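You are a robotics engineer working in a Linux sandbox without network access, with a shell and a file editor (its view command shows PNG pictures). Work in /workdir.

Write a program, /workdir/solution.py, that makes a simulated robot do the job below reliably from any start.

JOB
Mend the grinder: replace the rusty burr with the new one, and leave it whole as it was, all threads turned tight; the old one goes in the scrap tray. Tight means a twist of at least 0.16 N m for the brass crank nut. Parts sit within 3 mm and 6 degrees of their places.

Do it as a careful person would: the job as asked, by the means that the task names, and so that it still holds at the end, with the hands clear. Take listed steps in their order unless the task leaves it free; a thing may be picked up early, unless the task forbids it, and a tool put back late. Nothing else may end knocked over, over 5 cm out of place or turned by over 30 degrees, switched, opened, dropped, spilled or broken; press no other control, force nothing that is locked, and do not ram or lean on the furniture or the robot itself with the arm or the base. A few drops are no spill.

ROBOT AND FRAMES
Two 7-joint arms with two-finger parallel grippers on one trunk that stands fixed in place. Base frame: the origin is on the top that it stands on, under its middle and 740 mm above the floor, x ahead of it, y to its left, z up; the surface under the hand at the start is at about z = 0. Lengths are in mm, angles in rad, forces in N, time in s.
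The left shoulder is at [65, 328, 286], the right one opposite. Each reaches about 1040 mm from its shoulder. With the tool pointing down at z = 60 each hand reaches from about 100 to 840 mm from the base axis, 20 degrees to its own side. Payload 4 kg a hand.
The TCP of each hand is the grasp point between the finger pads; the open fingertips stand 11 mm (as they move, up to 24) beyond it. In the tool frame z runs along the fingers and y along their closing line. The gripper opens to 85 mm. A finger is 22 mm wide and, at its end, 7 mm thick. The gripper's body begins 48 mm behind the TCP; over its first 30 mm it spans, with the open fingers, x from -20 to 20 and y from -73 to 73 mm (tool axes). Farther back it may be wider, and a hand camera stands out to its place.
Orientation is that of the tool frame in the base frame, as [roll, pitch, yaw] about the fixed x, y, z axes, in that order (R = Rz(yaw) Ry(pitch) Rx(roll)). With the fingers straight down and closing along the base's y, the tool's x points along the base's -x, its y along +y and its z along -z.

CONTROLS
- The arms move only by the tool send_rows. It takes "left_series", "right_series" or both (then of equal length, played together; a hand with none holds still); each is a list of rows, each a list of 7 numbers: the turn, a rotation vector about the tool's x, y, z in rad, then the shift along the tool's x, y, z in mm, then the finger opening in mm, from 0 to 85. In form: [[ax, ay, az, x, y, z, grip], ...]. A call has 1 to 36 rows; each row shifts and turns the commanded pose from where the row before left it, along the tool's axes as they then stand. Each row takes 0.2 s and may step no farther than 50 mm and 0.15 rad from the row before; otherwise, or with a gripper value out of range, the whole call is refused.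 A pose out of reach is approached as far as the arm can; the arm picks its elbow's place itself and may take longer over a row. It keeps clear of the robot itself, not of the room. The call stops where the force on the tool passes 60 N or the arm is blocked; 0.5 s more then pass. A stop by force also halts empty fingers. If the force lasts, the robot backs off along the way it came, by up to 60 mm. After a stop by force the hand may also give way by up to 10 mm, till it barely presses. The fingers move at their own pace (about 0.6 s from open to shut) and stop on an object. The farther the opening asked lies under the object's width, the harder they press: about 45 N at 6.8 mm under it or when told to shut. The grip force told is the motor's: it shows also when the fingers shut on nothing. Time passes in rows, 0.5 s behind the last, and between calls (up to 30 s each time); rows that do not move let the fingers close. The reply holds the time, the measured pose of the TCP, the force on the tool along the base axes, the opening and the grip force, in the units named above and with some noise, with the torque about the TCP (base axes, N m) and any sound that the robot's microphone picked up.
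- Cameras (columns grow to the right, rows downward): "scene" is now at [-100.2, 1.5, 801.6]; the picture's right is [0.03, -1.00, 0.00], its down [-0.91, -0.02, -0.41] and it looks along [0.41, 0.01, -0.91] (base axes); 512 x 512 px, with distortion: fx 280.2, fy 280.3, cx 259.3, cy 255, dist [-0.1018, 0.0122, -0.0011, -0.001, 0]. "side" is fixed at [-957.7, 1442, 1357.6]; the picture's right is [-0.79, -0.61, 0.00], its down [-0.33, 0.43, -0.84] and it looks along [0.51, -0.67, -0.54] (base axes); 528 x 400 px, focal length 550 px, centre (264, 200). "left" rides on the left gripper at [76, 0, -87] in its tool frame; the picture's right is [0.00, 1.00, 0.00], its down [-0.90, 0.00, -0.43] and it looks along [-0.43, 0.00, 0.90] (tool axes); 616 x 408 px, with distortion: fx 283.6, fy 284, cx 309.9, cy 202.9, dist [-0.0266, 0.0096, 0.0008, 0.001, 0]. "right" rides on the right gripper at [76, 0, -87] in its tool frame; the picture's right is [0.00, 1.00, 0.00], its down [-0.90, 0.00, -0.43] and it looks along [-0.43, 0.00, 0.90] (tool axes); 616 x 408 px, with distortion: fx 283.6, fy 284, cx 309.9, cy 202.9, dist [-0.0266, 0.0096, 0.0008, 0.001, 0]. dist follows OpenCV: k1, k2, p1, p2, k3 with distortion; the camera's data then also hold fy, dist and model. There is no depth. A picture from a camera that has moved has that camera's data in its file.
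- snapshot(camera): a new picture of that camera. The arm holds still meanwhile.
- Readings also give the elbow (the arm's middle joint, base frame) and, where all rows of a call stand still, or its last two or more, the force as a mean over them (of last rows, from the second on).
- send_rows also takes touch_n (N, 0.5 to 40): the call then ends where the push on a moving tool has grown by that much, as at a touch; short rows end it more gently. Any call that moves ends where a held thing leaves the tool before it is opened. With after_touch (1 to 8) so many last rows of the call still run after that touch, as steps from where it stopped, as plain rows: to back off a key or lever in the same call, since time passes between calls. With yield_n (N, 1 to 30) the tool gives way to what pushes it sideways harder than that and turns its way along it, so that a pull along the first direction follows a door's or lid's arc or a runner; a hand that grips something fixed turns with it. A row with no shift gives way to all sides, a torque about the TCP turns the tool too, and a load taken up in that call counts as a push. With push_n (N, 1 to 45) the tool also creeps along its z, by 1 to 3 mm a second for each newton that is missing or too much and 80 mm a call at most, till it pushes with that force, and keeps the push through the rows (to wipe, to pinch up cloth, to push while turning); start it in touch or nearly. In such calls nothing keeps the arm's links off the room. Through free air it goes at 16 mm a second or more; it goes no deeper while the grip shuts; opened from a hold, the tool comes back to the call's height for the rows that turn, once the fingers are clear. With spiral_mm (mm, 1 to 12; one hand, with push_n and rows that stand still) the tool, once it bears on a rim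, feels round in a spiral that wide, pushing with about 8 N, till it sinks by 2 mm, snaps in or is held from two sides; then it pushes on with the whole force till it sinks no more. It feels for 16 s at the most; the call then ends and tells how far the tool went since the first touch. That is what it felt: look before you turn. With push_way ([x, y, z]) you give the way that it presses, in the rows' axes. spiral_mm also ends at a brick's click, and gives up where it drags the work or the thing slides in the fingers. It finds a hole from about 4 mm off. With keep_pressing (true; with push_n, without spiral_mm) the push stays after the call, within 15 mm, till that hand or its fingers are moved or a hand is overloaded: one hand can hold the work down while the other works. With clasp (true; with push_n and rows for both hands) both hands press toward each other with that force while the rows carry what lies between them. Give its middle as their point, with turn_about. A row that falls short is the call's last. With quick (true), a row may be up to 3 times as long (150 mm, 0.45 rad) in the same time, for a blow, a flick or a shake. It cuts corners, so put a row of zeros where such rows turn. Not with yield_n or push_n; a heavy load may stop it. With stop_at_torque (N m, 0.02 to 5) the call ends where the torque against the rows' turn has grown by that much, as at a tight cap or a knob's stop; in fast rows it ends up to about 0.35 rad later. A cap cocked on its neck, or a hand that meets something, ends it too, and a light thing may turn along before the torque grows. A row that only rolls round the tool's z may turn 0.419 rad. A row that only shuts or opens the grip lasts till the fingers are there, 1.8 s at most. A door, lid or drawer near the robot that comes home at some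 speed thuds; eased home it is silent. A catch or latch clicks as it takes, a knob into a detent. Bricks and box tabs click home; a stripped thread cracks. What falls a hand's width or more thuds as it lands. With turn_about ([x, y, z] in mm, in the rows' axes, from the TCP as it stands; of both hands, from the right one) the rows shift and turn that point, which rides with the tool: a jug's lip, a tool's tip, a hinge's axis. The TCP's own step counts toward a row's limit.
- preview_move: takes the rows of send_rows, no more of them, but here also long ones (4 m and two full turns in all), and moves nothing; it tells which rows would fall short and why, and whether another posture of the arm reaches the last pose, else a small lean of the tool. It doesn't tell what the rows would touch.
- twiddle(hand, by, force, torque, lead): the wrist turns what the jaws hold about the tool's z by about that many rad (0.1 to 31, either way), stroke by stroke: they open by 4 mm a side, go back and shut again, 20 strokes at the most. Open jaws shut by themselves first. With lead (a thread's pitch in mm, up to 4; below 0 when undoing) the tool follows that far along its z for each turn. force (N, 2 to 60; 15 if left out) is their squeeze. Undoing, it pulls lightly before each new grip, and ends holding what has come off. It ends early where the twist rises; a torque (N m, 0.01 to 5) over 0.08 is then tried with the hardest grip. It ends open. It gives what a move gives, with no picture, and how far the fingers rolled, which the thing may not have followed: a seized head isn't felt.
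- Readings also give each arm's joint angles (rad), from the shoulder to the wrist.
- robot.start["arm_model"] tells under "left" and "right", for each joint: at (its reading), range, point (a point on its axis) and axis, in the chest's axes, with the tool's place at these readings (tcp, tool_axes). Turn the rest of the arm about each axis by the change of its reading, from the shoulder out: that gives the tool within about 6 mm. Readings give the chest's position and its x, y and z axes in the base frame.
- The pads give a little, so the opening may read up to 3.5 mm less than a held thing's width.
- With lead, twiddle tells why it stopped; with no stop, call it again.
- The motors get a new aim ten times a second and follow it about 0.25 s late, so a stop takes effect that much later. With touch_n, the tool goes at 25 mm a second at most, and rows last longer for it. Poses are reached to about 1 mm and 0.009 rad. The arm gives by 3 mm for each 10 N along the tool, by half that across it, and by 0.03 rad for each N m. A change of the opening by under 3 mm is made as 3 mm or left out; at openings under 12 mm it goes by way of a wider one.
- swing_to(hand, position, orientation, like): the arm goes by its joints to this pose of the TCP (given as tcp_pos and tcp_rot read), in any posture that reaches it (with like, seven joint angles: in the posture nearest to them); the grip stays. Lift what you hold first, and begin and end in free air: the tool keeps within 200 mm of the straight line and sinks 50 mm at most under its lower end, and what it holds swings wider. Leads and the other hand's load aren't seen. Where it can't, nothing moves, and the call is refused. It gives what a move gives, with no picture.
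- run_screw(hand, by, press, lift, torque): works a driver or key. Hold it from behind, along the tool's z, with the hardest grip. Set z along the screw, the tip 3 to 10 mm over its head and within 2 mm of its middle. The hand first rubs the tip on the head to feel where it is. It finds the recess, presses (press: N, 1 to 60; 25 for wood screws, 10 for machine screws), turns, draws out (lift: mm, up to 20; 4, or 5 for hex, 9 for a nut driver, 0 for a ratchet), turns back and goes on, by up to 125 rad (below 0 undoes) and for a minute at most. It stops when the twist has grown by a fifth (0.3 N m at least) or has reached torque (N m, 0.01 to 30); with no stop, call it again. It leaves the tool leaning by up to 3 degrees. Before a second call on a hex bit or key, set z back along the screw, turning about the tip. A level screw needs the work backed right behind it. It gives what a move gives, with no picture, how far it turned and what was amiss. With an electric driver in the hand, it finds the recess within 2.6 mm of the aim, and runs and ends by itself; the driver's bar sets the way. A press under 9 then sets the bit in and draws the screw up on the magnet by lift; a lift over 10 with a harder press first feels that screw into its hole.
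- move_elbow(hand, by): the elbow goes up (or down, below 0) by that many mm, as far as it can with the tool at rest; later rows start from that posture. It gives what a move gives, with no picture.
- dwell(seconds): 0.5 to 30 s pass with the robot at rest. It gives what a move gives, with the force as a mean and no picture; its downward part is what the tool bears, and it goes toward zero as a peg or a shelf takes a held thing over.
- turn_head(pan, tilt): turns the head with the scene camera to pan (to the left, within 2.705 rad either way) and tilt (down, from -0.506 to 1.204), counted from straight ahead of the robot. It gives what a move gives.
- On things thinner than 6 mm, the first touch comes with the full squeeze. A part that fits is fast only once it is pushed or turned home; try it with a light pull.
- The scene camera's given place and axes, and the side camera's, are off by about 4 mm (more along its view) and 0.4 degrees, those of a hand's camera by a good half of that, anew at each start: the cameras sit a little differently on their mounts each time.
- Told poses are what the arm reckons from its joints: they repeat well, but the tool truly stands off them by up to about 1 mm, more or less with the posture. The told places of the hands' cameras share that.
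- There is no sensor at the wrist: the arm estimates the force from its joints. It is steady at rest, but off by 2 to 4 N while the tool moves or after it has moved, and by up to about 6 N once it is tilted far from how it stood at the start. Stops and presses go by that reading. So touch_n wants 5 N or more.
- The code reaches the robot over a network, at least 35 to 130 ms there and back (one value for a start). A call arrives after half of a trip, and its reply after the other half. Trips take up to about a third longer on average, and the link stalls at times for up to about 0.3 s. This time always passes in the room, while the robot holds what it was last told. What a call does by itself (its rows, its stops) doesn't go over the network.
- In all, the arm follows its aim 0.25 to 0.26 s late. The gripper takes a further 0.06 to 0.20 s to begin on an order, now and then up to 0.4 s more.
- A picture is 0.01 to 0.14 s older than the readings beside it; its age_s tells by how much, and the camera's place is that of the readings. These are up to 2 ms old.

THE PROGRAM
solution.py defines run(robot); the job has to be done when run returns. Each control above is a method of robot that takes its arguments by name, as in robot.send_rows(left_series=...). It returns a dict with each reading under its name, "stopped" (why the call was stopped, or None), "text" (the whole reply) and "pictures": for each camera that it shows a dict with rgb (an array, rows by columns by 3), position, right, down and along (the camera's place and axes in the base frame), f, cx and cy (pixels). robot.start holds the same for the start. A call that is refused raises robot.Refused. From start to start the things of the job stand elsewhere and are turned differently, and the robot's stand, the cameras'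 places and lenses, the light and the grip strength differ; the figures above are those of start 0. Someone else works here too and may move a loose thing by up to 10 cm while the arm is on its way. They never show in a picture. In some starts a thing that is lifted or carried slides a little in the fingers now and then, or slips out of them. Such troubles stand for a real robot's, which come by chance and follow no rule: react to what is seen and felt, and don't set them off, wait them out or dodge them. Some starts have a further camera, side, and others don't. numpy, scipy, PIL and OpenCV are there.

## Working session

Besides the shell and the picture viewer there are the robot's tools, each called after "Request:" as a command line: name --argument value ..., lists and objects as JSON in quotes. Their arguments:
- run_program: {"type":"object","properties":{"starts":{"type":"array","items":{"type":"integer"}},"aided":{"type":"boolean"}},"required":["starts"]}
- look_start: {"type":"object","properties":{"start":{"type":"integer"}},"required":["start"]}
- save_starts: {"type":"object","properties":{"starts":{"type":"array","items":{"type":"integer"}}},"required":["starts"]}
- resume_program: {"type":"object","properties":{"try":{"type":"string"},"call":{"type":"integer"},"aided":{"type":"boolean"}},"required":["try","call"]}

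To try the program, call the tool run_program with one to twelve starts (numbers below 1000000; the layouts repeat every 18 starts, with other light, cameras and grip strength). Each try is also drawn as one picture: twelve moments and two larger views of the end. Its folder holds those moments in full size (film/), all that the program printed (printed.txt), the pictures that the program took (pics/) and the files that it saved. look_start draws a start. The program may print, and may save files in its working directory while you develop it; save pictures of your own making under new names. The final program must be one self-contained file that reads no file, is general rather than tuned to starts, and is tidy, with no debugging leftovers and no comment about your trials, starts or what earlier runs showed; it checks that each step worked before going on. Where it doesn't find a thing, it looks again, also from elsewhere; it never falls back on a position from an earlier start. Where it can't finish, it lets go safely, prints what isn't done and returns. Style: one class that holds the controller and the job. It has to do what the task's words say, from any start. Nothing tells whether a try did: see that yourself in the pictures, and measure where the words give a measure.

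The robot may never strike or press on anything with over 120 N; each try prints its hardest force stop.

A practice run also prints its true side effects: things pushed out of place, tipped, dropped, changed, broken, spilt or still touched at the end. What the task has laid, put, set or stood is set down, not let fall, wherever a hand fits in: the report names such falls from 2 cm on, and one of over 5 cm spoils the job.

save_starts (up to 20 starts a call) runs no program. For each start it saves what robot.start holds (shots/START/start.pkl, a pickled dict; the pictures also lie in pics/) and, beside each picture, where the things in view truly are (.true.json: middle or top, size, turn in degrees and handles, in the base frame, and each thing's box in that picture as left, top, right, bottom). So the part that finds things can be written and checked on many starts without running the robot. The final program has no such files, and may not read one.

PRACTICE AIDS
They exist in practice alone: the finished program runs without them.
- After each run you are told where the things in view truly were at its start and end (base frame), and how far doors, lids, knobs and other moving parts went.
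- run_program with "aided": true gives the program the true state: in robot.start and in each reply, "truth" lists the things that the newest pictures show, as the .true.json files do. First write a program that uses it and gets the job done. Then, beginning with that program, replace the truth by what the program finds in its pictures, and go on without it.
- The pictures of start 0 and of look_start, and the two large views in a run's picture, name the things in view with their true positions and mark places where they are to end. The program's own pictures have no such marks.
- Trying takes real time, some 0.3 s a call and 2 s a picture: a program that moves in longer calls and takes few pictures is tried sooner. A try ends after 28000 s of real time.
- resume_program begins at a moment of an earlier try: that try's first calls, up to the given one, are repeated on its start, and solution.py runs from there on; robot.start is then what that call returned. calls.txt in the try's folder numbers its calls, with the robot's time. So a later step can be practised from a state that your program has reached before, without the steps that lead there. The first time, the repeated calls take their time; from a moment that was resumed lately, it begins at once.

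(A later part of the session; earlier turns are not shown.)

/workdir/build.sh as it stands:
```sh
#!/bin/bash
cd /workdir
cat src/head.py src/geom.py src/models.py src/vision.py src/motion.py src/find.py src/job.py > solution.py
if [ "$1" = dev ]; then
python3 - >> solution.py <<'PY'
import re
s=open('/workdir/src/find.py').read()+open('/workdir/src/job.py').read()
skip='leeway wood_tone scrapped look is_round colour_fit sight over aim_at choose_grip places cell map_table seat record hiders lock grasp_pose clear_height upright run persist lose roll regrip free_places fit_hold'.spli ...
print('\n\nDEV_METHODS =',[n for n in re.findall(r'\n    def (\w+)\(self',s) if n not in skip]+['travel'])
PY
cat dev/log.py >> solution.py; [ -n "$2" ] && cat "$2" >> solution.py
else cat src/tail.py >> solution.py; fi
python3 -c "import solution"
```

```bash
cd /workdir && cat src/find.py
```

```text
    # ------------------------------------------------------------------ finding things

    def look(self):
        picture = self.call('snapshot', camera=self.hand)['pictures'][self.hand]
        return self.develop(picture, self.tool(), self.reading('gripper_width'))

    def places(self, step):
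        """Places all over the table."""
        low, high = self.table.min((0, 1)), self.table.max((0, 1))
        places = self.grid(np.arange(low[0], high[0], step), np.arange(low[1], high[1], step), [0])
        return places[self.pick(self.inland, self.cell(places)) > 10]

    @staticmethod
    def cell(places):
        """The column and row of places in the maps of the table."""
        return (places[..., 1::-1] + [900, 0]) / 10

    def map_table(self, view):
        """The table's outline, and maps of the distance from it and from anything that isn't bare wood."""
        cells = self.grid(np.arange(0, 1400, 10), np.arange(-900, 900, 10), [0])
        wood = (self.pick(view.maps['wood'], self.project(view, cells)) > 0.5).reshape(140, 180).astype(np.uint8)
        wood = cv2.morphologyEx(cv2.medianBlur(wood, 3), cv2.MORPH_OPEN, np.ones((5, 5)))
        count, labels, stats, _ = cv2.connectedComponentsWithStats(wood)
        if count < 2:
            raise self.Failed('no table is in sight')
        wood = labels == 1 + stats[1:, cv2.CC_STAT_AREA].argmax()
        self.table = cv2.convexHull(cells[wood.ravel(), :2].astype(np.float32))
        inside = cv2.fillConvexPoly(np.zeros(wood.shape, np.uint8), np.rint(self.cell(self.table[:, 0])).astype(np.int32), 1)
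        self.bare, self.inland = (10 * cv2.distanceTransform(np.pad(image.astype(np.uint8), 1), cv2.DIST_L2, 5)[1:-1, 1:-1]
                                  for image in (wood, inside))

    def survey(self, names, pan=0.0, tilt=1.0):
        """Look for these things with the head's camera. Returns those that it found."""
        self.call('turn_head', pan=pan, tilt=tilt)
        view = self.develop(self.call('snapshot', camera='scene')['pictures']['scene'])
        if self.table is None:
            self.map_table(view)
        found = []
        for name in names:
            step, least = {'leaflet': (20, 0.3), 'body': (10, 0.25), 'tray': (14, 0.35)}.get(name, (6, 0.4))
            clear = self.mask(view, [other for other in ('leaflet', 'body') if other in self.at and other != name != 'leaflet'])
            pose, score = self.spot(view, name, self.places(step), step, clear)
            if score > least:
                if name == 'leaflet':
                    poses = [pose @ self.pose((x, 0, 0), yaw * UP) for x in (-50, 0, 50) for yaw in (-0.04, 0, 0.04)]
                    pose = self.shift_onto_edges(view, name, poses, 30, clear)
                self.record(name, pose)
                found.append(name)
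        return found

    def seat(self, name):
        """A part's pose on the grinder."""
        return self.at['body'] @ self.pose(self.SEAT[name] * UP, (self.crank_yaw or 0.0) * (name == 'crank') * UP)

    def record(self, name, pose):
        """Note where a thing is; what sits on the grinder goes with it."""
        if name == 'body' and name in self.at:
            quarters = np.round(self.wrap(self.yaw_of(self.at[name]) - self.yaw_of(pose)) / (np.pi / 2))
            pose = pose @ self.pose(turn=quarters * np.pi / 2 * UP)
        self.at[name] = pose
        if name == 'body':
            self.at.update({part: pose @ place for part, place in self.fitted.items()})

    def hiders(self, view, name):
        """The things that may stand in front of this one, or be taken for it: all but those just behind it."""
        if name == 'body':
            return [self.held] if self.held else []
        others = [other for other in self.at if other not in (name, 'tray', 'idle hand')]
        if name == 'tray':
            return [other for other in others if other != 'old burr' or self.held == other]
        if name not in self.at:
            return others
        place = self.at[name][:3, 3]
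        away = self.unit((place - view.camera[:3, 3]) * [1, 1, 0])
        corners = {other: self.apply(self.at[other], np.vstack(self.shapes[other].bulk)) - place for other in others}
        return [other for other in others if (corners[other] @ away).min() < 0 or norm(corners[other], axis=1).min() > 90]

    def lock(self, view, name, poses, reach, clear):
        """Fit a standing thing's outline, starting near these poses. Returns its pose and the share that fits."""
        pose = self.shift_onto_edges(view, name, poses, reach, clear)
        height = 3.0 if self.crank_yaw is None else 0.6
        if name == 'body':
            for _ in range(2):
                pose, share = self.refine(view, name, pose, [3, 3, height, 1e-4, 1e-4, 0.04], clear)
                clear = clear * self.mask(view, self.fitted, pose @ inv(self.at['body']))
            return pose, share
        return self.refine(view, name, pose, [3, 3, height, 1e-4, 1e-4, 1e-4 if self.is_round(name) else 0.05], clear)

    def is_round(self, name):
        return len(self.shapes[name].yaws) == 1

    def sight(self, view, name, places, clear):
        """Find a thing among the places by its colours, and then fit its outline."""
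        pose, score = self.spot(view, name, places, 5.0, clear)
        if score < 0.08:
            return pose, 0.0
        turns = np.arange(-4, 5) * 0.05 if name in ('tray', 'crank') else self.shapes[name].yaws
        reach = 24 if name == 'tray' else 12 if name in ('body', 'hopper', self.fallen) else 8
        return self.lock(view, name, [pose @ self.pose(turn=turn * UP) for turn in turns], reach, clear)

    def over(self, name, places, half):
        """Which of the places lie over a thing's level top of this half length and width."""
        if name not in self.at:
            return np.zeros(len(places), bool)
        return (np.abs(self.apply(inv(self.at[name]), places)[:, :2]) < half).all(1)

    def identify(self, view, name, places, pose, share):
        """Look for a better fit than this of a fallen part: any way up, on the table, in the tray or on the grinder."""
        places = places[~self.over('body', places, 24)]
        in_tray, on_plate = self.over('tray', places, (58, 43)), self.over('body', places, 60)
        fits = [(share, self.shapes[name], pose, self.colour_fit(view, name, pose, view.clear))]
        for height, chosen in ((0.0, ~(in_tray | on_plate)), (self.TRAY_FLOOR, in_tray), (self.PLATE, on_plate)):
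            clear = self.mask(view, [other for other in self.hiders(view, name) if other != 'body' or height < self.PLATE])
            for shape in self.lies[name]:
                self.shapes[name] = shape
                pose, share = self.sight(view, name, places[chosen] + height * UP, clear)
                fits.append((share, shape, pose, self.colour_fit(view, name, pose, clear)))
        share, self.shapes[name], pose, _ = max(fits, key=lambda fit: fit[0] + 0.25 * fit[3] * (fit[0] > 0.45))
        return pose, share

    def locate(self, view, name, reach=140.0):
        """Find the grinder, or a loose thing, within reach of where it was. Returns whether it was seen."""
        clear = self.mask(view, self.hiders(view, name))
        places = self.places(7 if name in ('body', 'tray') else 4)
        pose, share = None, 0.0
        if name in self.at:
            places = places[norm(places[:, :2] - self.at[name][:2, 3], axis=1) < reach]
            pose, share = self.lock(view, name, [self.at[name]], 4, clear)
        if name == self.fallen:
            pose, share = self.identify(view, name, places, pose, share)
        elif share < 0.8:
            pose, share = max((pose, share), self.sight(view, name, places, clear), key=lambda fit: fit[1])
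        if share > 0.5:
            self.record(name, pose)
        return share > 0.5

    def colour_fit(self, view, name, pose, clear, first=None):
        return self.likeness(view, name, pose[None, :3, 3], self.yaw_of(pose), clear, first)[0]

    def on_shaft(self, view, name):
        """Find a part on the shaft, at its seat or above it. Returns whether it was seen."""
        clear = self.mask(view, ['nut'] if 'nut' in self.fitted and name != 'nut' else [])
        seat = self.at['body'] @ self.pose(self.SEAT[name] * UP)
        if name == 'crank':
            poses = [seat @ self.pose(turn=yaw * UP) @ self.pose(turn=(0, 0.07, 0)) for yaw in np.arange(120) * np.pi / 60]
            spread = [0.5, 0.5, 0.3, 0.01, 0.05, 0.05]
        elif name in ('nut', 'hopper'):
            poses, spread = [self.raised(seat, height) for height in np.arange(0, 15, 1.5)], [0.5, 0.5, 2, 0.01, 0.01, 1e-4]
        else:
            poses, spread = [seat], [0.5, 0.5, 0.2, 1e-4, 1e-4, 1e-4]
        pose, share = self.refine(view, name, self.shift_onto_edges(view, name, poses, 0.7, clear), spread, clear)
        colour = self.colour_fit(view, name, pose, clear, first=1)
        enough = 0.7 if colour < 0.3 else {'hopper': 0.68, 'old burr': 0.2}.get(name, 0.5)
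        if share < enough:
            return False
        pose[:2, 3] = seat[:2, 3]
        self.at[name], self.fitted[name] = pose, inv(self.at['body']) @ pose
        self.fallen = None
        return True

    def overlook(self, place, height=270.0, anew=False):
        """Look down on a place from this height, the hand leaning where it has to; anew means from another side."""
        holds = [self.pose(height * UP, (0, lean, 0)) @ DOWN for lean in (0.0, 0.35, 0.675)]
        extra = 8 * anew * self.ramp(np.cos(YAWS - self.split(self.aim)[0]), 0, 1)
        tools = np.array([self.best_yaw(place * [1, 1, 0], hold, 0, extra=extra) @ hold for hold in holds])
        self.travel(tools[(self.unease(tools) + [0, 0.5, 1]).argmin()])
        return self.look()

    def glance(self, name, place):
        """Look for a thing from above a place, if the arm gets there. A fallen part has to show twice at one spot."""
        for again in range(4):
            try:
                view = self.overlook(place, anew=again > 0)
            except self.NoWay:
                return again > 0
            if not self.locate(view, name, np.inf):
                return False
            if name != self.fallen or again and norm(self.at[name][:2, 3] - place[:2]) < 25:
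                return True
            place = self.at[name][:3, 3]
        return False

    def search(self, name):
        """Look for a thing from above its last place, then from the head, then all over the table."""
        if name in self.at and self.glance(name, self.at[name][:3, 3]):
            return
        if not self.held:
            self.travel(self.chain(self.hand, self.REST)[1])
            if self.survey([name]) and self.glance(name, self.at[name][:3, 3]):
                return
        places = self.places(170)
        places = places[(np.abs(norm(places[:, :2] - self.shoulder[:2], axis=1) - 510) < 300)
                        & (self.distance(places + 300 * UP) > 90) & (self.pick(self.inland, self.cell(places)) > 60)]
        while len(places):
            nearest = norm(places[:, :2] - self.aim[:2, 3], axis=1).argmin()
            if self.glance(name, places[nearest]):
                return
            places = np.delete(places, nearest, 0)
        raise self.Failed(f'the {name} is nowhere to be seen')

    def find(self, name, leeway=15.0):
        """See a thing from where the hand is, or else search for it. Returns whether it was where expected."""
        before, shape, view = self.at[name], self.shapes[name], self.look()
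        watched = 'body' if name in self.fitted else name
        if not self.locate(view, watched):
            self.search(watched)
            return False
        if name in self.fitted and not self.on_shaft(view, name):
            self.lose(name, 'is not on the shaft')
        turn, shift = self.between(before, self.at[name])
        return self.shapes[name] is shape and norm(shift) < leeway and (norm(turn) < 0.2 or self.is_round(name))

    def lose(self, name, how):
        """Note that a part has to be looked for, below its last place."""
        self.fallen, self.held = name, None
        self.fitted.pop(name, None)
        self.shapes[name] = self.lies[name][0]
        self.at[name] = self.pose(self.at[name][:3, 3] * [1, 1, 0])
        raise self.Setback(f'the {name} {how}')

    def seek(self, name):
        """Look for a lost part, first on the shaft if it was lost near the grinder."""
        if norm(self.at[name][:2, 3] - self.at['body'][:2, 3]) < 60:
            for look in (self.look, lambda: self.overlook(self.at['body'][:3, 3], 235)):
                view = look()
                if self.locate(view, 'body') and self.on_shaft(view, name):
                    return
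        self.search(name)

    def calibrate(self):
        """Find how the hand's camera sits on its mount, from views of the grinder as the hand rolls above it."""
        self.search('body')
        view = self.overlook(self.at['body'][:3, 3])
        views, seen = [], []
        yaw = self.split(self.aim)[0] - self.posture(self.aim[None])[1][0]
        for roll in (None, -1.9, 0.0, 1.9):
            if roll is not None:
                self.travel(self.pose(self.at['body'][:3, 3] + 235 * UP, (yaw + roll) * UP) @ DOWN)
                view = self.look()
            before = self.at['body']
            if not self.locate(view, 'body') or norm(self.at['body'][:2, 3] - before[:2, 3]) > 14:
                raise self.Setback('the grinder is not where it was')
            body = self.at['body']
            sightings = [(view, 'body', self.mask(view, self.fitted)), (view, 'nut', view.clear)]
            x, _ = self.fit(sightings, [3, 3, 3, 0.006, 0.006, 0.03], lambda x: [
                body @ self.pose(x[:3], x[3:]) @ self.pose(z * UP) for z in (0, self.SEAT['nut'])])
            views.append(view)
            seen.append(inv(view.camera) @ body @ self.pose(x[:3], x[3:]))
        marks = np.vstack([self.grid([-48, 48], [-48, 48], [72]), [self.SHAFT_TOP * UP] * 3])
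        spread = np.array([3, 3, 3, 0.005, 0.005, 0.005, 9, 9, 1, 0.1])
        upright = self.pose(body[:3, 3] * [1, 1, 0], self.yaw_of(body) * UP)

        def unpack(x):
            x = x * spread
            return self.pose(x[:3], x[3:6]), upright @ self.pose(x[6:9], x[9] * UP)

        def misses(x):
            mount, body = unpack(x)
            return np.ravel([self.apply(view.told @ mount @ pose, marks) - self.apply(body, marks) for view, pose in zip(views, seen)])

        x = least_squares(lambda x: np.r_[misses(x) / 0.6, x], np.zeros(10)).x
        if misses(x).std() > 0.9:
            raise self.Setback('the views of the grinder do not agree')
        self.mount, body = unpack(x)
        self.record('body', body)
        view = views[0]
        view.camera = view.told @ self.mount
        if not self.on_shaft(view, 'crank'):
            raise self.Setback('the crank is not to be seen on the grinder')
        self.crank_yaw = self.yaw_of(self.fitted['crank'])

    def fit_hold(self, view, pose, spread):
        """The held part's pose from its edges; spread bounds its shifts and turns at the fingertips."""
        tips = view.tool @ self.pose(15 * UP)
        x, shares = self.fit([(view, self.held, view.clear)], spread, lambda x: [tips @ self.pose(x[:3], x[3:]) @ inv(tips) @ pose])
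        return tips @ self.pose(x[:3], x[3:]) @ inv(tips) @ pose, shares[0]

    def measure_hold(self, view):
        """See how the part sits in the fingers: as deep as it did, unless it has clearly slid."""
        name, expected = self.held, view.tool @ self.hold
        across, along = view.tool[:3, 0], view.tool[:3, 2]
        near = self.shift_onto_edges(view, name, [expected], 3.5, view.clear, np.array([across, 0.2 * view.tool[:3, 1]]))
        far = self.shift_onto_edges(view, name, [self.pose(2 * along) @ expected], 6, view.clear, np.array([0.5 * across, along]))
        pose, share = self.fit_hold(view, near, [1.5, 0.7, 0.2, 0.002, 0.01, 0.002])
        slid, better = self.fit_hold(view, far, [1.5, 0.7, 2.0, 0.002, 0.02, 0.002])
        if name != 'crank' and abs((slid[:3, 3] - expected[:3, 3]) @ along + 0.8) > 2.2 and better > share + 0.1:
            pose = slid
        if max(share, better) < 0.4:
            raise self.Setback(f'the {name} does not sit in the fingers as it should')
        self.hold = inv(view.tool) @ pose
        self.at[name] = pose
```

```bash
cd /workdir && cat src/job.py src/tail.py
```

```text
    # ------------------------------------------------------------------ handling parts

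    def grasp_pose(self, grip):
        """The tool's pose in the frame of the part that it grasps."""
        return self.pose(grip.tcp, grip.yaw * UP) @ self.pose(turn=(0, grip.lean, 0)) @ DOWN

    def clear_height(self, name):
        """How high a part's foot has to be for it and the fingers to be clear of the grinder."""
        return self.SHAFT_TOP + (26 if name in ('nut', 'crank') else 14)

    def choose_grip(self, name, unsure):
        """The grip for a loose part: the usual one, unless its lie is unsure or another suits the arm far better."""
        grips, pose = self.shapes[name].grips, self.at[name]
        yaws = YAWS if self.is_round(name) else [self.yaw_of(pose)]
        costs = [self.yaw_costs(pose[:3, 3], yaws, self.grasp_pose(grip), 70, [name]).min() + 3 * abs(grip.lean)
                 for grip in grips]
        costs[0] += np.inf if unsure else -10
        return grips[np.argmin(costs)]

    def aim_at(self, name, yaw):
        """The tool's pose for the chosen grip of a part; a round part is taken as if it stood at this yaw."""
        pose, grasp = self.at[name], self.grasp_pose(self.grip)
        level = self.pose(pose[:3, 3], (yaw if self.is_round(name) else self.yaw_of(pose)) * UP)
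        if name != 'crank':
            self.at[name] = level
        elif name in self.fitted:
            return self.raised(level @ grasp, grasp[0, 3] * pose[2, 0] - 1.5)
        return level @ grasp

    def approach(self, name):
        """Bring the open fingers round a part. A fallen one that looks different each time is taken by feel."""
        on_grinder = name in self.fitted
        skip = [name] + ['body', *self.fitted] * on_grinder
        if name not in self.at:
            self.search(name)
        for attempt in range(5):
            unsure = name == self.fallen and attempt == 3
            self.grip = self.GRIPS[name] if on_grinder else self.choose_grip(name, unsure)
            if self.opening != self.grip.wide:
                self.jaws(self.grip.wide)
            place, grasp = self.at[name][:3, 3], self.grasp_pose(self.grip)
            rise = max(225 - place[2] - grasp[2, 3], 40) if on_grinder else 70
            yaw = self.yaw_of(self.best_yaw(place, grasp, rise, skip, swing=np.pi / 2 * (name == 'nut' and on_grinder)))
            self.travel(self.raised(self.aim_at(name, yaw), rise))
            if unsure or self.find(name):
                goal = self.aim_at(name, yaw)
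                self.move([self.raised(goal, rise)])
                self.move([self.raised(goal, 20)], 10.0, touch_n=8)
                self.centre(self.raised(goal, 18), np.zeros(3))
                if on_grinder or self.grip is not self.GRIPS[name] or self.find(name, 2.5):
                    break
        else:
            raise self.Setback(f'the {name} does not stay in its place')
        self.aim_at(name, yaw)
        if self.follow([goal], 3.0, touch_n=7) and self.tool()[2, 3] > goal[2, 3] + self.leeway(2):
            raise self.Setback(f'the fingers met something above the {name}')

    def leeway(self, usual):
        """How far a measure may be off; more so with a grip that only carries a fallen part."""
        return usual + 4 * (self.fallen is not None and self.grip is not self.shapes[self.fallen].grips[0])

    def close_on(self, name, opening=None):
        self.jaws(opening or self.grip.shut)
        if abs(self.reading('gripper_width') - self.grip.width) > self.leeway(2.5):
            self.jaws(self.grip.wide)
            raise self.Setback(f'the fingers did not close on the {name}')
        self.held, self.hold = name, inv(self.tool()) @ self.at[name]
        self.hold[1, 3] = inv(self.grasp_pose(self.grip))[1, 3]

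    def upright(self, place=None):
        """The tool pose that holds the part upright, with its foot at this place or where it is."""
        pose = self.aim @ self.hold
        return self.pose(pose[:3, 3] if place is None else place, self.yaw_of(pose) * UP) @ inv(self.hold)

    def draw_off(self):
        """Lift the held part straight up the shaft."""
        name, start = self.held, (self.aim @ self.hold)[:3, 3]
        self.move([self.upright(start + 0.5 * UP)], 3.0)
        for _ in range(4):
            if not self.follow([self.upright([*start[:2], self.clear_height(name)])], 5.0, touch_n=12):
                del self.fitted[name]
                return
            self.follow([self.upright([*start[:2], self.at[name][2, 3] - 1])], 2.0, touch_n=8)
        self.follow([self.upright(start)], 3.0, touch_n=8)
        raise self.Setback(f'the {name} sticks on the shaft')

    def take(self, name):
        """Pick a part up, from the grinder or the table. One that is needed but lies badly is first stood up."""
        for _ in range(8):
            if self.held and self.grip is not self.GRIPS[name] and name != 'old burr':
                self.put_aside()
            if self.held:
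                return
            self.approach(name)
            if name == 'nut' and name in self.fitted:
                self.unscrew()
            else:
                self.close_on(name)
            if self.grip is not self.GRIPS[name]:
                self.move([self.raised(self.aim, 80)], 12.0)
                self.hold = self.hold @ self.shapes[name].lie @ inv(self.grip.then.lie)
                self.shapes[name] = self.grip.then
                continue
            self.fallen = None
            if name in self.fitted:
                self.draw_off()
            else:
                self.move([self.raised(self.aim, 45)], 12.0)
            self.measure_hold(self.look())
        raise self.Setback(f'the {name} does not stay upright')

    def let_go(self, name, opening=None):
        """Open the fingers and draw them up."""
        self.held = None
        self.jaws(opening or self.grip.wide)
        height = 225 if name in self.fitted else self.aim[2, 3] + 70
        self.move([self.raised(self.aim, max(height - self.aim[2, 3], 30))], 10.0, touch_n=10)

    def set_down(self, pose, opening=None):
        """Stand the held part at this pose, by touch."""
        name, goal = self.held, pose @ inv(self.hold)
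        self.move([self.raised(goal, 14)], 10.0, touch_n=8)
        for force in (6, 9):
            touched = self.follow([self.raised(goal, -8)], 2.0, touch_n=force)
            if touched and self.at[name][2, 3] < pose[2, 3] + 5:
                self.at[name] = pose
                return self.let_go(name, opening)
        raise self.Setback(f'the {name} did not come to rest at the height expected')

    def free_places(self, name):
        """Bare places for a part, with their costs: near the grinder, but clear of everything and of the edges."""
        places = self.places(15)
        cells = self.cell(places)
        size = {'nut': 20, 'hopper': 30}.get(name, 55)
        room = self.distance(places + 10 * UP) - size
        cost = (np.maximum(85 - room, 0) / 20) ** 2 + (np.maximum(size + 20 - self.pick(self.bare, cells), 0) / 8) ** 2
        cost += (np.maximum(160 - self.pick(self.inland, cells), 0) / 40) ** 2
        cost += norm(places - self.at['body'][:3, 3], axis=1) / 120
        from_trunk = np.min([norm(places + share * (self.shoulder * [1, 1, 0] - places), axis=1) for share in (0, 0.2, 0.4)], 0)
        cost += (np.maximum(230 - from_trunk, 0) / 25) ** 2
        for height in (40, self.CLEAR):
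            cost += self.posture(np.array([self.pose(place + height * UP) @ DOWN for place in places]))[0]
        for height in (300, 450, 600):
            cost += (np.maximum(150 - self.distance(places + height * UP), 0) / 25) ** 2
        waiting = 'new burr' in self.at and 'new burr' not in (*self.fitted, name)
        for pose in self.awkward + ([self.at['new burr']] if waiting else []):
            cost += (np.maximum(170 - norm(places[:, :2] - pose[:2, 3], axis=1), 0) / 40) ** 2
        for _ in range(12):
            place = places[cost.argmin()]
            yield cost.min(), place
            cost[norm(places - place, axis=1) < 50] = np.inf

    def put_aside(self):
        """Stand the held part on a free place of the table, where it is also easily taken again."""
        name, shape = self.held, self.shapes[self.held]
        corners = np.vstack(shape.solids)
        middle = self.pose((corners.min(0) + corners.max(0)) * [-0.5, -0.5, 0])
        options = []
        for cost, place in self.free_places(name):
            later = self.yaw_costs(place, YAWS, middle @ self.grasp_pose(shape.grips[0]), 70, [name])
            costs = self.yaw_costs(place, YAWS, middle @ inv(self.hold), 60) + (later.min() if self.is_round(name) else later)
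            options.append((cost + costs.min() / 2, self.pose(place, YAWS[costs.argmin()] * UP) @ middle))
        pose = min(options, key=lambda option: option[0])[1]
        self.travel(self.raised(pose @ inv(self.hold), 50))
        self.set_down(pose)
        self.find(name)

    def scrapped(self):
        loose = 'old burr' not in (self.held, *self.fitted)
        return loose and self.over('tray', self.at['old burr'][None, :3, 3], (46, 31))[0]

    def scrap(self):
        """Take the old burr and stand it in the tray, unless it is seen to lie there."""
        if self.scrapped() and self.find('tray') and self.scrapped():
            self.fallen = None
            return
        self.take('old burr')
        if 'tray' not in self.at:
            self.search('tray')
        for _ in range(5):
            tray = self.at['tray']
            pose = self.best_yaw(tray[:3, 3] + self.TRAY_FLOOR * UP, inv(self.hold), 110, ['tray'],
                                 3 * np.cos(YAWS - self.yaw_of(tray)) ** 2)
            self.travel(self.raised(pose @ inv(self.hold), 110))
            if self.find('tray'):
                pose = self.pose([*self.at['tray'][:2, 3], self.TRAY_FLOOR], self.yaw_of(pose) * UP) @ self.pose((-6, 0, 0))
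                self.move([self.raised(pose @ inv(self.hold), rise) for rise in (110, 50)], 10.0, touch_n=10)
                if self.find('tray', 5.0):
                    break
        else:
            raise self.Setback('the tray does not stay in its place')
        self.set_down(pose, self.grip.width + 9)
        self.find('old burr')
        if not self.scrapped():
            raise self.Setback('the old burr is not in the tray')
        self.fallen = None

    def slide_on(self):
        """Put the held part on the shaft and push it down to its seat; the nut goes as far as the thread."""
        name = self.held
        high, entry = self.clear_height(name), self.ENTRY[name]
        home = self.SEAT[name] + {'nut': 11, 'hopper': 3}.get(name, 6)
        for _ in range(4):
            pose = self.seat(name)
            if name != 'crank':
                pose = self.best_yaw(pose[:3, 3], inv(self.hold), high - pose[2, 3], ['body', *self.fitted],
                                     swing=np.pi / 2 * (name == 'nut'))
            self.travel(self.raised(pose, high - pose[2, 3]) @ inv(self.hold))
            if self.find('body'):
                break
        else:
            raise self.Setback('the grinder does not stay in its place')
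        yaw = self.yaw_of(self.seat(name) if name == 'crank' else pose)

        def tool_at(height, offset=(0, 0)):
            return self.pose(self.at['body'][:3, 3] + height * UP, yaw * UP) @ self.pose((*offset, 0)) @ inv(self.hold)

        for attempt, offset in enumerate([(0, 0), (0, 0), (0.8, 0), (-0.8, 0), (0, 0.8), (0, -0.8), (1.6, 0), (-1.6, 0)]):
            if attempt % 2 == 0:
                self.move([tool_at(entry + 8 if attempt else high)], 6.0)
                view = self.look()
                self.measure_hold(view)
                if not self.locate(view, 'body', 30):
                    raise self.Setback('the grinder is not where it was')
            self.move([tool_at(entry + 8, offset)], 8.0, touch_n=10)
            self.centre(tool_at(entry + 3, offset), self.hold[:3, 3])
            for force in (6, 10):
                self.follow([tool_at(self.SEAT[name] - 5, offset)], 3.0, touch_n=force)
                height = self.at[name][2, 3] - self.at['body'][2, 3]
                if height < home or height > entry - 3:
                    break
            if height < home:
                self.fitted[name] = inv(self.at['body']) @ self.seat(name)
                return
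            self.follow([self.raised(self.aim, entry + 4 - height)], 4.0, touch_n=15)
        raise self.Setback(f'the {name} does not go on')

    def settle_crank(self):
        """Let go of the crank with its hub caught on the shaft's shoulder, where it sags least."""
        for tilt in (0.03, 0.03, 0.015, 0.0, 0.015):
            if not self.held:
                self.approach('crank')
                self.close_on('crank')
                level = self.seat('crank') @ inv(self.hold)
                self.move([self.raised(level, 2), self.raised(level, 11)], 3.0)
                self.follow([self.raised(level, -5)], 3.0, touch_n=6)
            top = self.pose(12.7 * UP)
            start, hand = self.aim @ self.hold @ top, inv(self.hold @ top)
            for motion in ([(0, 0, 0)], [(4, tilt, 0)], [(4, tilt, yaw) for yaw in (0.05, -0.05, 0.03, 0)], [(1, tilt + 0.015, 0)]):
                self.move([start @ self.pose((2, 0, -press), (0, nod, yaw)) @ hand for press, nod, yaw in motion], 1.0)
            self.let_go('crank')
            self.find('crank')
            turn = self.between(self.seat('crank'), self.at['crank'])[0]
            if turn[1] < 0.054 and abs(turn[2]) < 0.04:
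                return

    # ------------------------------------------------------------------ the nut

    def roll(self, angle, press=0.0):
        """Push the hand ahead by press, and roll it about its own axis; an angle above zero tightens."""
        start = self.aim @ self.pose(press * UP)
        self.move([start @ self.pose(turn=share * angle * UP) for share in (0, 0.5, 1)])

    def regrip(self, middle, lead, turns):
        """Open the fingers and roll them to a yaw, lead from the middle one, round the nut that is turns off its seat."""
        self.held = None
        self.jaws(38)
        self.roll(self.wrap(self.split(self.aim)[0] - middle) - lead)
        self.at['nut'] = self.pose(self.seat('nut')[:3, 3] + turns * self.PITCH * UP, (middle + lead) * UP)
        self.move([self.at['nut'] @ self.grasp_pose(self.grip)])

    def comes_off(self):
        """Pull at the held nut, by less than the grinder weighs. Returns whether it followed."""
        start, height = self.aim, self.tool()[2, 3]
        self.move([self.raised(start, 5)], 2.0)
        if self.tool()[2, 3] > height + 2.2:
            return True
        self.move([start])
        return False

    def unscrew(self):
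        """Turn the nut, half a turn a stroke, until it has come off its thread and is held."""
        middle = self.split(self.aim)[0]
        loose = (self.at['nut'][2, 3] - self.seat('nut')[2, 3]) / self.PITCH
        for turns in np.arange(np.clip(np.floor(loose - 1), 0, self.TURNS), self.TURNS + 4, 0.5):
            self.regrip(middle, -np.pi / 2, min(turns, self.TURNS + 0.5))
            self.close_on('nut')
            self.roll(-np.pi)
            if turns >= self.TURNS and self.comes_off():
                return
        raise self.Setback('the nut does not come off')

    def twist(self):
        """Turn the nut on by one of its flats, with a firm grip. Returns the highest twist that it bore.

        The torque reading varies with the joint angles, so that of the same turn with open jaws is taken off.
        """
        start, torques = self.aim, np.zeros((2, 9))
        for gripping in (0, 1):
            if gripping:
                self.move([start])
                self.close_on('nut')
            for step in range(9):
                self.move([start @ self.pose(turn=0.065 * (step + 1) * UP)])
                torques[gripping, step] = self.reading('torque')[2]
        return np.convolve(torques[1] - torques[0], [0.5, 0.5], 'valid').max()

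    def screw_on(self):
        """Turn the nut, which is held on the start of its thread, down until it is tight."""
        middle = self.split(self.aim)[0]
        self.roll(np.pi / 2)
        for turns in np.arange(self.TURNS - 0.25, -4, -0.5):
            self.regrip(middle, np.pi / 2, max(turns, 0))
            self.close_on('nut', 27)
            self.roll(np.pi / 2 if 0 < turns < 0.5 else np.pi, 1.0)
            if turns < 0.5:
                self.regrip(middle, 0.0, 0.0)
                if self.twist() >= self.TIGHT + 0.06:
                    return self.let_go('nut')
        raise self.Setback('the nut does not become tight')

    # ------------------------------------------------------------------ the job

    def prepare(self):
        """Get both arms out of the way, find the things and choose the arm on the leaflet's open side."""
        for hand in ('left', 'right'):
            self.rest(hand)
        missing = ['leaflet', 'body', 'tray', 'new burr']
        for pan, tilt in ((0.0, 1.0), (0.35, 0.9), (-0.35, 0.9)):
            if missing:
                found = self.survey(missing, pan, tilt)
                missing = [name for name in missing if name not in found]
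        side = self.at['body'][1, 3] if 'body' in self.at else 0.0
        self.hand, idle = ('left', 'right') if side > (self.at['leaflet'][1, 3] if 'leaflet' in self.at else 0) else ('right', 'left')
        self.shoulder = self.chain(self.hand, self.REST)[0][1]
        self.at['idle hand'] = self.tool(idle)
        self.aim = self.goal = self.tool()

    def remove(self, name):
        self.take(name)
        self.put_aside()

    def install(self, name):
        self.take(name)
        self.slide_on()
        if name == 'crank':
            return self.settle_crank()
        if name == 'nut':
            self.screw_on()
        else:
            self.let_go(name)
        self.find(name)
        turn, shift = self.between(self.seat(name), self.at[name])
        if shift[2] > 2.6 or norm(turn[:2]) > 0.07:
            raise self.Setback(f'the {name} is not down on its seat')

    def recover(self):
        """Get the hand into free air after a setback, and find what was lost."""
        self.aim = self.tool()
        if self.held in self.fitted:
            self.let_go(self.held)
        if not self.held:
            self.jaws(min(self.reading('gripper_width') + 12, 85))
        for height in (240, 190, 140):
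            above = self.raised(self.aim, max(height - self.aim[2, 3], 0))
            if self.reachable([above]):
                self.follow([above], 8.0, touch_n=15)
                break
        if np.abs(self.reading('joint angles')[[0, 2]]).max() > 2.3:
            self.move([self.raised(self.aim, 400 - self.aim[2, 3])])
            self.rest(self.hand)
        if self.fallen and not self.held:
            self.jaws(85)
            self.seek(self.fallen)

    def persist(self, action, *arguments):
        for attempt in range(10):
            try:
                if attempt:
                    self.recover()
                return action(*arguments)
            except self.Setback as setback:
                trouble = str(setback)
                print(f'Setback: {trouble}.')
                self.awkward.append(self.goal)
        raise self.Failed(trouble)

    def withdraw(self):
        """Set down what is still held, and take the hand out of the way."""
        self.fallen = None
        self.recover()
        if self.held:
            self.put_aside()
        self.travel(self.chain(self.hand, self.REST)[1])

    def run(self):
        steps = [('finding the grinder', self.calibrate)]
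        steps += [(f'taking off the {name}', self.remove, name) for name in ('nut', 'crank', 'hopper')]
        steps += [('scrapping the old burr', self.scrap)]
        steps += [(f'fitting the {name}', self.install, name) for name in ('new burr', 'hopper', 'crank', 'nut')]
        try:
            self.prepare()
            while steps:
                self.persist(*steps[0][1:])
                steps.pop(0)
            print('The grinder is mended.')
        except (self.Failed, self.robot.Refused) as failure:
            print(f'Stopped: {failure}. Not done: {", ".join(step[0] for step in steps)}.')
        try:
            if self.hand:
                self.persist(self.withdraw)
        except (self.Failed, self.robot.Refused) as failure:
            print(f'The hand stays where it is: {failure}.')


def run(robot):
    Mender(robot).run()
```

```bash
cd /workdir && cat dev/res.py dev/log.py dev/sum.sh dev/lg.sh; cat /tmp/x.py; ls runs | tail -20
```

```text
def restore(robot, folder, n):
    import glob
    m = Dev(robot)
    st = pickle.load(open('/workdir/runs/%s/v_%03d.pkl' % (folder, n), 'rb'))[1]
    for k, v in st.items():
        if k not in ('tool', 'width'): setattr(m, k, v)
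    for k, v in st.get('variants', {}).items(): m.shapes[k] = m.lies[k][v]
    if isinstance(m.fallen, set): m.fallen = next(iter(m.fallen), None)
    m.grip = m.GRIPS[m.held or 'nut']
    if 'arm_model' not in robot.start:
        robot.start['arm_model'] = pickle.load(open('/workdir/shots/%d/start.pkl' % (int(folder.split('start')[1]) % 18), 'rb'))['arm_model']
    m.aim = m.goal = m.tool(); m.opening = min(85.0, float(m.reading('gripper_width'))) if not m.held else m.GRIPS[m.held].shut
    return m


def tr(m, *names):
    return ' | '.join('%s %s y%s t%s' % (n, m.truth[NAMES[n]]['centre'], m.truth[NAMES[n]]['yaw'], m.truth[NAMES[n]]['tilt']) for n in names)


import pickle, time, traceback
NAMES = {'body': 'spice grinder body', 'tray': 'scrap tray', 'new burr': 'new burr', 'leaflet': 'spice grinder leaflet', 'nut': 'brass crank nut', 'crank': 'grinder crank', 'hopper': 'copper hopper', 'old burr': 'rusty burr'}
MID = {'body': (0, 0, 86), 'tray': (0, 0, 11), 'new burr': (0, 0, 11), 'old burr': (0, 0, 11), 'leaflet': (0, 0, 133), 'nut': (0, 0, 7.5), 'crank': (36, 0, 20), 'hopper': (0, 0, 33)}
np.set_printoptions(precision=1, suppress=True, linewidth=250)


class Dev(Mender):
    def __init__(s, robot):
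        s.f = open('log.txt', 'w', buffering=1); s.n = 0; s.depth = 0; s.truth = {}; s.calls = 0
        super().__init__(robot)
    def say(s, *a): print('%6.1f' % s.readings['time_s'], ' ' * s.depth, *a, file=s.f)
    def var(s, n): return ([x is s.shapes[n] for x in s.lies[n]] + [True]).index(True) % len(s.lies[n]) if n in s.lies else ''
    def off(s, n, pose=None):
        t = s.truth.get(NAMES.get(n)); pose = s.at.get(n) if pose is None else pose
        if not t or pose is None: return ''
        return 'est-true %s tilt %s' % (s.apply(pose @ s.shapes[n].lie, MID[n]) - t['centre'], t['tilt'])
    def call(s, control, **kw):
        r = super().call(control, **kw); s.calls += 1
        for o in r.get('truth') or []:
            if 'centre' in o:
                old = s.truth.get(o['name'])
                if old and norm(np.subtract(old['centre'], o['centre'])) > 1.8 and NAMES.get(s.held) != o['name'] and not (control == 'twiddle' and 'nut' in o['name']): s.say('!! MOVED', o['name'], old['centre'], '->', o['centre'], o['yaw'], o['tilt'])
                s.truth[o['name']] = o
        if s.held and control != 'snapshot' and NAMES[s.held] in s.truth and any(o['name'] == NAMES[s.held] for o in r.get('truth') or []):
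            t = s.truth[NAMES[s.held]]; rel = s.apply(inv(s.tool()), t['centre']); old = getattr(s, 'rel', None)
            if old and old[0] == s.held and norm(rel - old[1]) > 2.3: s.say('!! SLID', s.held, old[1], '->', rel, 'true', t['centre'], t['yaw'], t['tilt'])
            s.rel = (s.held, rel)
        elif not s.held: s.rel = None
        extra = [l for l in r['text'].split('\n') if not l.startswith(('left_', 'right_', 'chest', 'head', 'time', 'taken', 'right joints', 'left joints', 'truth')) and l.strip()]
        if s.hand and control != 'snapshot':
            k = {a: (len(b) if 'series' in a else b) for a, b in kw.items() if a not in ('hand', 'position', 'orientation', 'like')}
            s.say('#%d' % s.calls, control[:7], *k.values(), s.reading('tcp_pos'), 'w', s.reading('gripper_width'), 'F', s.reading('ft_force'), 'q', s.reading('joint angles'), 'ez', int(s.reading('elbow')[2]), s.off(s.held, s.tool() @ s.hold) if s.held else '', '; '.join(extra)[:200])
        elif control == 'snapshot':
            p = list(r['pictures'].values())[0]; s.n += 1
            state = dict(variants={n: s.var(n) for n in s.lies}, fallen=s.fallen, at=dict(s.at), held=s.held, hold=s.hold, fitted=dict(s.fitted), mount=s.mount, wood=s.wood, crank_yaw=s.crank_yaw, hand=s.hand, truth=dict(s.truth),
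                         tool=s.tool() if s.hand else None, width=s.reading('gripper_width') if s.hand else None, table=s.table, inland=s.inland, bare=s.bare, shoulder=s.shoulder)
            p = dict(p); p['rgb'] = cv2.imencode('.png', p['rgb'])[1]
            pickle.dump((p, state), open('v_%03d.pkl' % s.n, 'wb')); s.say('#%d' % s.calls, 'PIC', s.n)
        return r
    def refine(s, view, name, pose, spread, clear):
        T, sh = super().refine(view, name, pose, spread, clear); s.say('refine', name, s.var(name), 'share %.2f' % sh, T[:3, 3], 'tilt %.1f' % np.degrees(np.arccos(min(T[2, 2], 1))), s.off(name, T)); return T, sh
    def fit_hold(s, view, pose, spread):
        T, sh = super().fit_hold(view, pose, spread); s.say('fit_hold', 'share %.2f' % sh, (inv(view.tool) @ T)[:3, 3], 'tilt %.1f' % np.degrees(np.arccos(min(T[2, 2], 1))), s.off(s.held, T)); return T, sh
    def reachable(s, path):
        ok = super().reachable(path)
        if not ok:
            p = [path[0], *path[1:-2:1 + len(path) // 30], *path[-2:]]
            s.say('! unreachable', path[0][:3, 3], path[-1][:3, 3], 'z', path[-1][:3, 2].round(2).tolist(), len(p), s.robot.preview_move(**{s.hand + '_series': s.rows(p, 900.0, 3.0)[0]})['text'][29:160])
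        return ok
    def spot(s, view, name, *a):
        T, sc = super().spot(view, name, *a)
        if sc > 0: s.say('spot', name, s.var(name), 'score %.2f' % sc, T[:3, 3], s.off(name, T))
        return T, sc


def wrap_method(name):
    inner = getattr(Mender, name)
    def method(s, *a, **k):
        s.say('>', name, *[x for x in a if isinstance(x, (str, float, int))]); s.depth += 1
        try:
            r = inner(s, *a, **k)
            if isinstance(r, (bool, float, np.bool_, str, list)): s.say('=', r)
            if name == 'identify': s.say('IDENT', a[1], '%.2f' % r[1], 'variant', s.var(a[1]), s.off(a[1], r[0]) if r[1] else '')
            if name == 'close_on' and s.grip is not s.GRIPS[a[0]]: s.say('GRIP', s.grip.lean, round(s.grip.yaw, 2), s.grip.width)
            if name == 'calibrate': s.say('mount', s.mount[:3, 3], Rotation.from_matrix(s.mount[:3, :3]).as_rotvec() * 1000, 'crank', np.degrees(s.crank_yaw), s.off('body'), s.off('crank'))
            return r
        except (Mender.Setback, Mender.Failed) as e:
            if not hasattr(e, 'told'): e.told = 1; s.say('!! RAISED', type(e).__name__, e)
            raise
        finally: s.depth -= 1
    setattr(Dev, name, method)


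for _n in DEV_METHODS: wrap_method(_n)


def run(robot):
    m = Dev(robot)
    try: m.run()
    except Exception as e: print('EXC', repr(e)); m.say('!! EXC', traceback.format_exc())
    for o in m.truth.values(): m.say('END', o['name'], o['centre'], o['yaw'], o['tilt'])
#!/bin/bash
# usage: sum.sh run
for d in /workdir/runs/$1_*; do echo "== $(basename $d) $(tail -n 1 $d/log.txt | cut -c1-7)s $(tr '\n' ' ' < $d/printed.txt | cut -c1-400)"
grep -e '!! SLID' -e '!! EXC' -e 'unreachable' $d/log.txt | sed 's/  */ /g' | cut -c1-150 | head -n 8
grep END $d/log.txt | grep -v leaflet | sed -e 's/.*END //' -e 's/\.0//g' -e 's/spice grinder //' -e 's/grinder //' -e 's/copper //' -e 's/brass crank //' -e 's/scrap //' | tr '\n' ';'; echo; done
#!/bin/bash
# usage: lg.sh run_start from to
awk -v a=${2:-0} -v b=${3:-99999} '$1>=a && $1<=b' /workdir/runs/$1/log.txt | grep -v -e '> travel' -e '= True' | sed -e 's/  */ /g' -e 's/\[ /[/g' -e 's/ \]/]/g' -e 's/send_ro //' | cut -c1-${4:-210}

def run(robot):
    t = robot.start['time_s']
    m = restore(robot, '047_start82', 15)
    print(m.held, m.fallen)
    try:
        m.persist(m.install, 'crank')
        print('done', m.readings['time_s'] - t)
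    except Exception as e: print('EXC', repr(e)); m.say('!! EXC', traceback.format_exc())
    print(tr(m, 'crank'))
039_start72
039_start73
039_start74
039_start75
039_start76
039_start77
039_start78
039_start79
039_start80
039_start81
039_start82
039_start83
040_start82
041_start78
042_start79
043_start82
044_start78
045_start79
046_start82
047_start82
```

```bash
cd /workdir && sed -i "s/'047_start82', 15/'047_start82', 16/" /tmp/x.py && cat dev/res.py /tmp/x.py > /tmp/x2.py && ./build.sh dev /tmp/x2.py && sed -n 485,495p runs/047_start82/calls.txt | cut -c1-200; cat runs/047_start82/printed.txt
```

```text
485 855.5 s send_rows
486 856.4 s send_rows
487 856.5 s snapshot
488 859.9 s send_rows
489 861.1 s send_rows
490 862.5 s send_rows
491 862.7 s snapshot
492 863.2 s preview_move
493 863.4 s preview_move
494 863.5 s preview_move
495 863.6 s preview_move
Setback: the arm finds no way to its aim.
Setback: the arm finds no way to its aim.
Setback: the arm finds no way to its aim.
Setback: the arm finds no way to its aim.
Setback: the arm finds no way to its aim.
Setback: the arm finds no way to its aim.
Setback: the arm finds no way to its aim.
Setback: the arm finds no way to its aim.
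Setback: the arm finds no way to its aim.
Setback: the arm finds no way to its aim.
EXC Failed('the arm finds no way to its aim')
crank [601.0, 100.0, 186.0] y-150.0 t0
```

Request:
resume_program --try "047_start82" --call 491 --aided true

```text
start 82: the program ran to its end; ended at 989 s after 73 calls; force stops 0; side effects: sm crank was dropped, not set down; sm hopper was dropped, not set down; sm burr was dropped, not set down; picture: runs/048_start82/film.png
truly, at the start (base frame, mm): spice grinder body middle [694.0, -185.0, 86.0], turned -12.0 degrees; new burr middle [532.0, -42.0, 11.0], turned -3.0 degrees; copper hopper middle [694.0, -185.0, 105.0], turned -12.0 degrees; grinder crank middle [731.0, -193.0, 162.0], turned -12.0 degrees; brass crank nut middle [694.0, -185.0, 166.0], turned -12.0 degrees; scrap tray top [915.0, -80.0, 4.0], turned -22.0 degrees
truly, at the end (base frame, mm): spice grinder body middle [694.0, -185.0, 86.0], turned -12.0 degrees; new burr middle [694.0, -185.0, 86.0], turned 55.0 degrees; copper hopper middle [694.0, -185.0, 105.0], turned 163.0 degrees; grinder crank middle [731.0, -193.0, 162.0], turned -11.0 degrees; brass crank nut middle [511.0, -210.0, 8.0], turned 116.0 degrees; rusty burr middle [920.0, -75.0, 15.0], turned 47.0 degrees; scrap tray top [915.0, -80.0, 4.0], turned -22.0 degrees; scrap tray middle [915.0, -80.0, 11.0], turned -22.0 degrees; spice grinder leaflet middle [966.0, 141.0, 133.0], turned -7.0 degrees
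crank None
Setback: the crank has slipped out of the fingers.
done 126.79999999999995
crank [731.0, -193.0, 162.0] y-11.0 t4
```

```bash
cd /workdir && cp -r src src_bak5 && ./build.sh && awk 'length>120 {print FILENAME": "FNR": "length": "$0}' src/*.py; python3 - <<'E'
import ast,re
s=open('solution.py').read()
t=ast.parse(s)
for c in t.body:
    if isinstance(c,ast.ClassDef):
        for f in c.body:
            if isinstance(f,ast.FunctionDef):
                n=len(re.findall(r'\b'+f.name+r'\b',s))
                if n<2: print('unused',f.name)
                names={x.id for x in ast.walk(f) if isinstance(x,ast.Name) and isinstance(x.ctx,ast.Load)}
                st={x.id for x in ast.walk(f) if isinstance(x,ast.Name) and isinstance(x.ctx,ast.Store)}|{a.arg for a in f.args.args}
                if st-names-{'_'}: print(f.name,st-names-{'_'})
            elif isinstance(f,ast.Assign):
                for x in ast.walk(f.targets[0]):
                    if isinstance(x,ast.Name) and len(re.findall(r'\b'+x.id+r'\b',s))<2: print('unused',x.id)
E
```

```text
src/find.py: 28: 125:         inside = cv2.fillConvexPoly(np.zeros(wood.shape, np.uint8), np.rint(self.cell(self.table[:, 0])).astype(np.int32), 1)
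src/find.py: 29: 123:         self.bare, self.inland = (10 * cv2.distanceTransform(np.pad(image.astype(np.uint8), 1), cv2.DIST_L2, 5)[1:-1, 1:-1]
src/find.py: 41: 128:             clear = self.mask(view, [other for other in ('leaflet', 'body') if other in self.at and other != name != 'leaflet'])
src/find.py: 76: 122:         return [other for other in others if (corners[other] @ away).min() < 0 or norm(corners[other], axis=1).min() > 90]
src/find.py: 113: 123:             clear = self.mask(view, [other for other in self.hiders(view, name) if other != 'body' or height < self.PLATE])
src/find.py: 145: 123:             poses = [seat @ self.pose(turn=yaw * UP) @ self.pose(turn=(0, 0.07, 0)) for yaw in np.arange(120) * np.pi / 60]
src/find.py: 148: 124:             poses, spread = [self.raised(seat, height) for height in np.arange(0, 15, 1.5)], [0.5, 0.5, 2, 0.01, 0.01, 1e-4]
src/find.py: 259: 135:             return np.ravel([self.apply(view.told @ mount @ pose, marks) - self.apply(body, marks) for view, pose in zip(views, seen)])
src/find.py: 275: 132:         x, shares = self.fit([(view, self.held, view.clear)], spread, lambda x: [tips @ self.pose(x[:3], x[3:]) @ inv(tips) @ pose])
src/find.py: 282: 121:         near = self.shift_onto_edges(view, name, [expected], 3.5, view.clear, np.array([across, 0.2 * view.tool[:3, 1]]))
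src/find.py: 283: 130:         far = self.shift_onto_edges(view, name, [self.pose(2 * along) @ expected], 6, view.clear, np.array([0.5 * across, along]))
src/job.py: 139: 128:         from_trunk = np.min([norm(places + share * (self.shoulder * [1, 1, 0] - places), axis=1) for share in (0, 0.2, 0.4)], 0)
src/job.py: 161: 126:             costs = self.yaw_costs(place, YAWS, middle @ inv(self.hold), 60) + (later.min() if self.is_round(name) else later)
src/job.py: 186: 124:                 pose = self.pose([*self.at['tray'][:2, 3], self.TRAY_FLOOR], self.yaw_of(pose) * UP) @ self.pose((-6, 0, 0))
src/job.py: 218: 122:         for attempt, offset in enumerate([(0, 0), (0, 0), (0.8, 0), (-0.8, 0), (0, 0.8), (0, -0.8), (1.6, 0), (-1.6, 0)]):
src/job.py: 249: 132:             for motion in ([(0, 0, 0)], [(4, tilt, 0)], [(4, tilt, yaw) for yaw in (0.05, -0.05, 0.03, 0)], [(1, tilt + 0.015, 0)]):
src/job.py: 265: 122:         """Open the fingers and roll them to a yaw, lead from the middle one, round the nut that is turns off its seat."""
src/job.py: 334: 134:         self.hand, idle = ('left', 'right') if side > (self.at['leaflet'][1, 3] if 'leaflet' in self.at else 0) else ('right', 'left')
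src/models.py: 84: 125:         return SimpleNamespace(yaw=yaw, lean=lean, tcp=tcp, wide=min(width + 22, 85), shut=width - 8, width=width, then=then)
src/models.py: 123: 127:             on_back.grips = [self.pinch(self.apply(on_back.lie, (36, 0, 3.6)), 13.0, yaw, 0.0, aslant) for yaw in (0.0, np.pi)]
src/motion.py: 22: 123:         for point, axis, angle in zip(np.array(model['point']), np.array(model['axis']), np.subtract(angles, model['at'])):
src/motion.py: 194: 126:             level = np.array([self.pose(start[:3, 3] + share * (goal[:3, 3] - start[:3, 3]), lean + share * (end_lean - lean))
src/vision.py: 63: 121:         links = np.vstack([self.grid([-20, 20], [gap + 3, gap + 28], [tip - 45]), self.grid([-20, 20], [12, 73], [-62])])
src/vision.py: 108: 124:                                  if name == 'body' and part in self.fitted for material, points in self.shapes[part].probes]
src/vision.py: 191: 125:                 strength = self.contrast(view, name, self.project(view, self.apply(pose, points)[:, None] + shifts), normals)
src/vision.py: 225: 133:             found = [self.edges(view, name, pose, width, clear) for (view, name, clear), pose in zip(sightings, arrange(x * spread))]
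unused __init__
```

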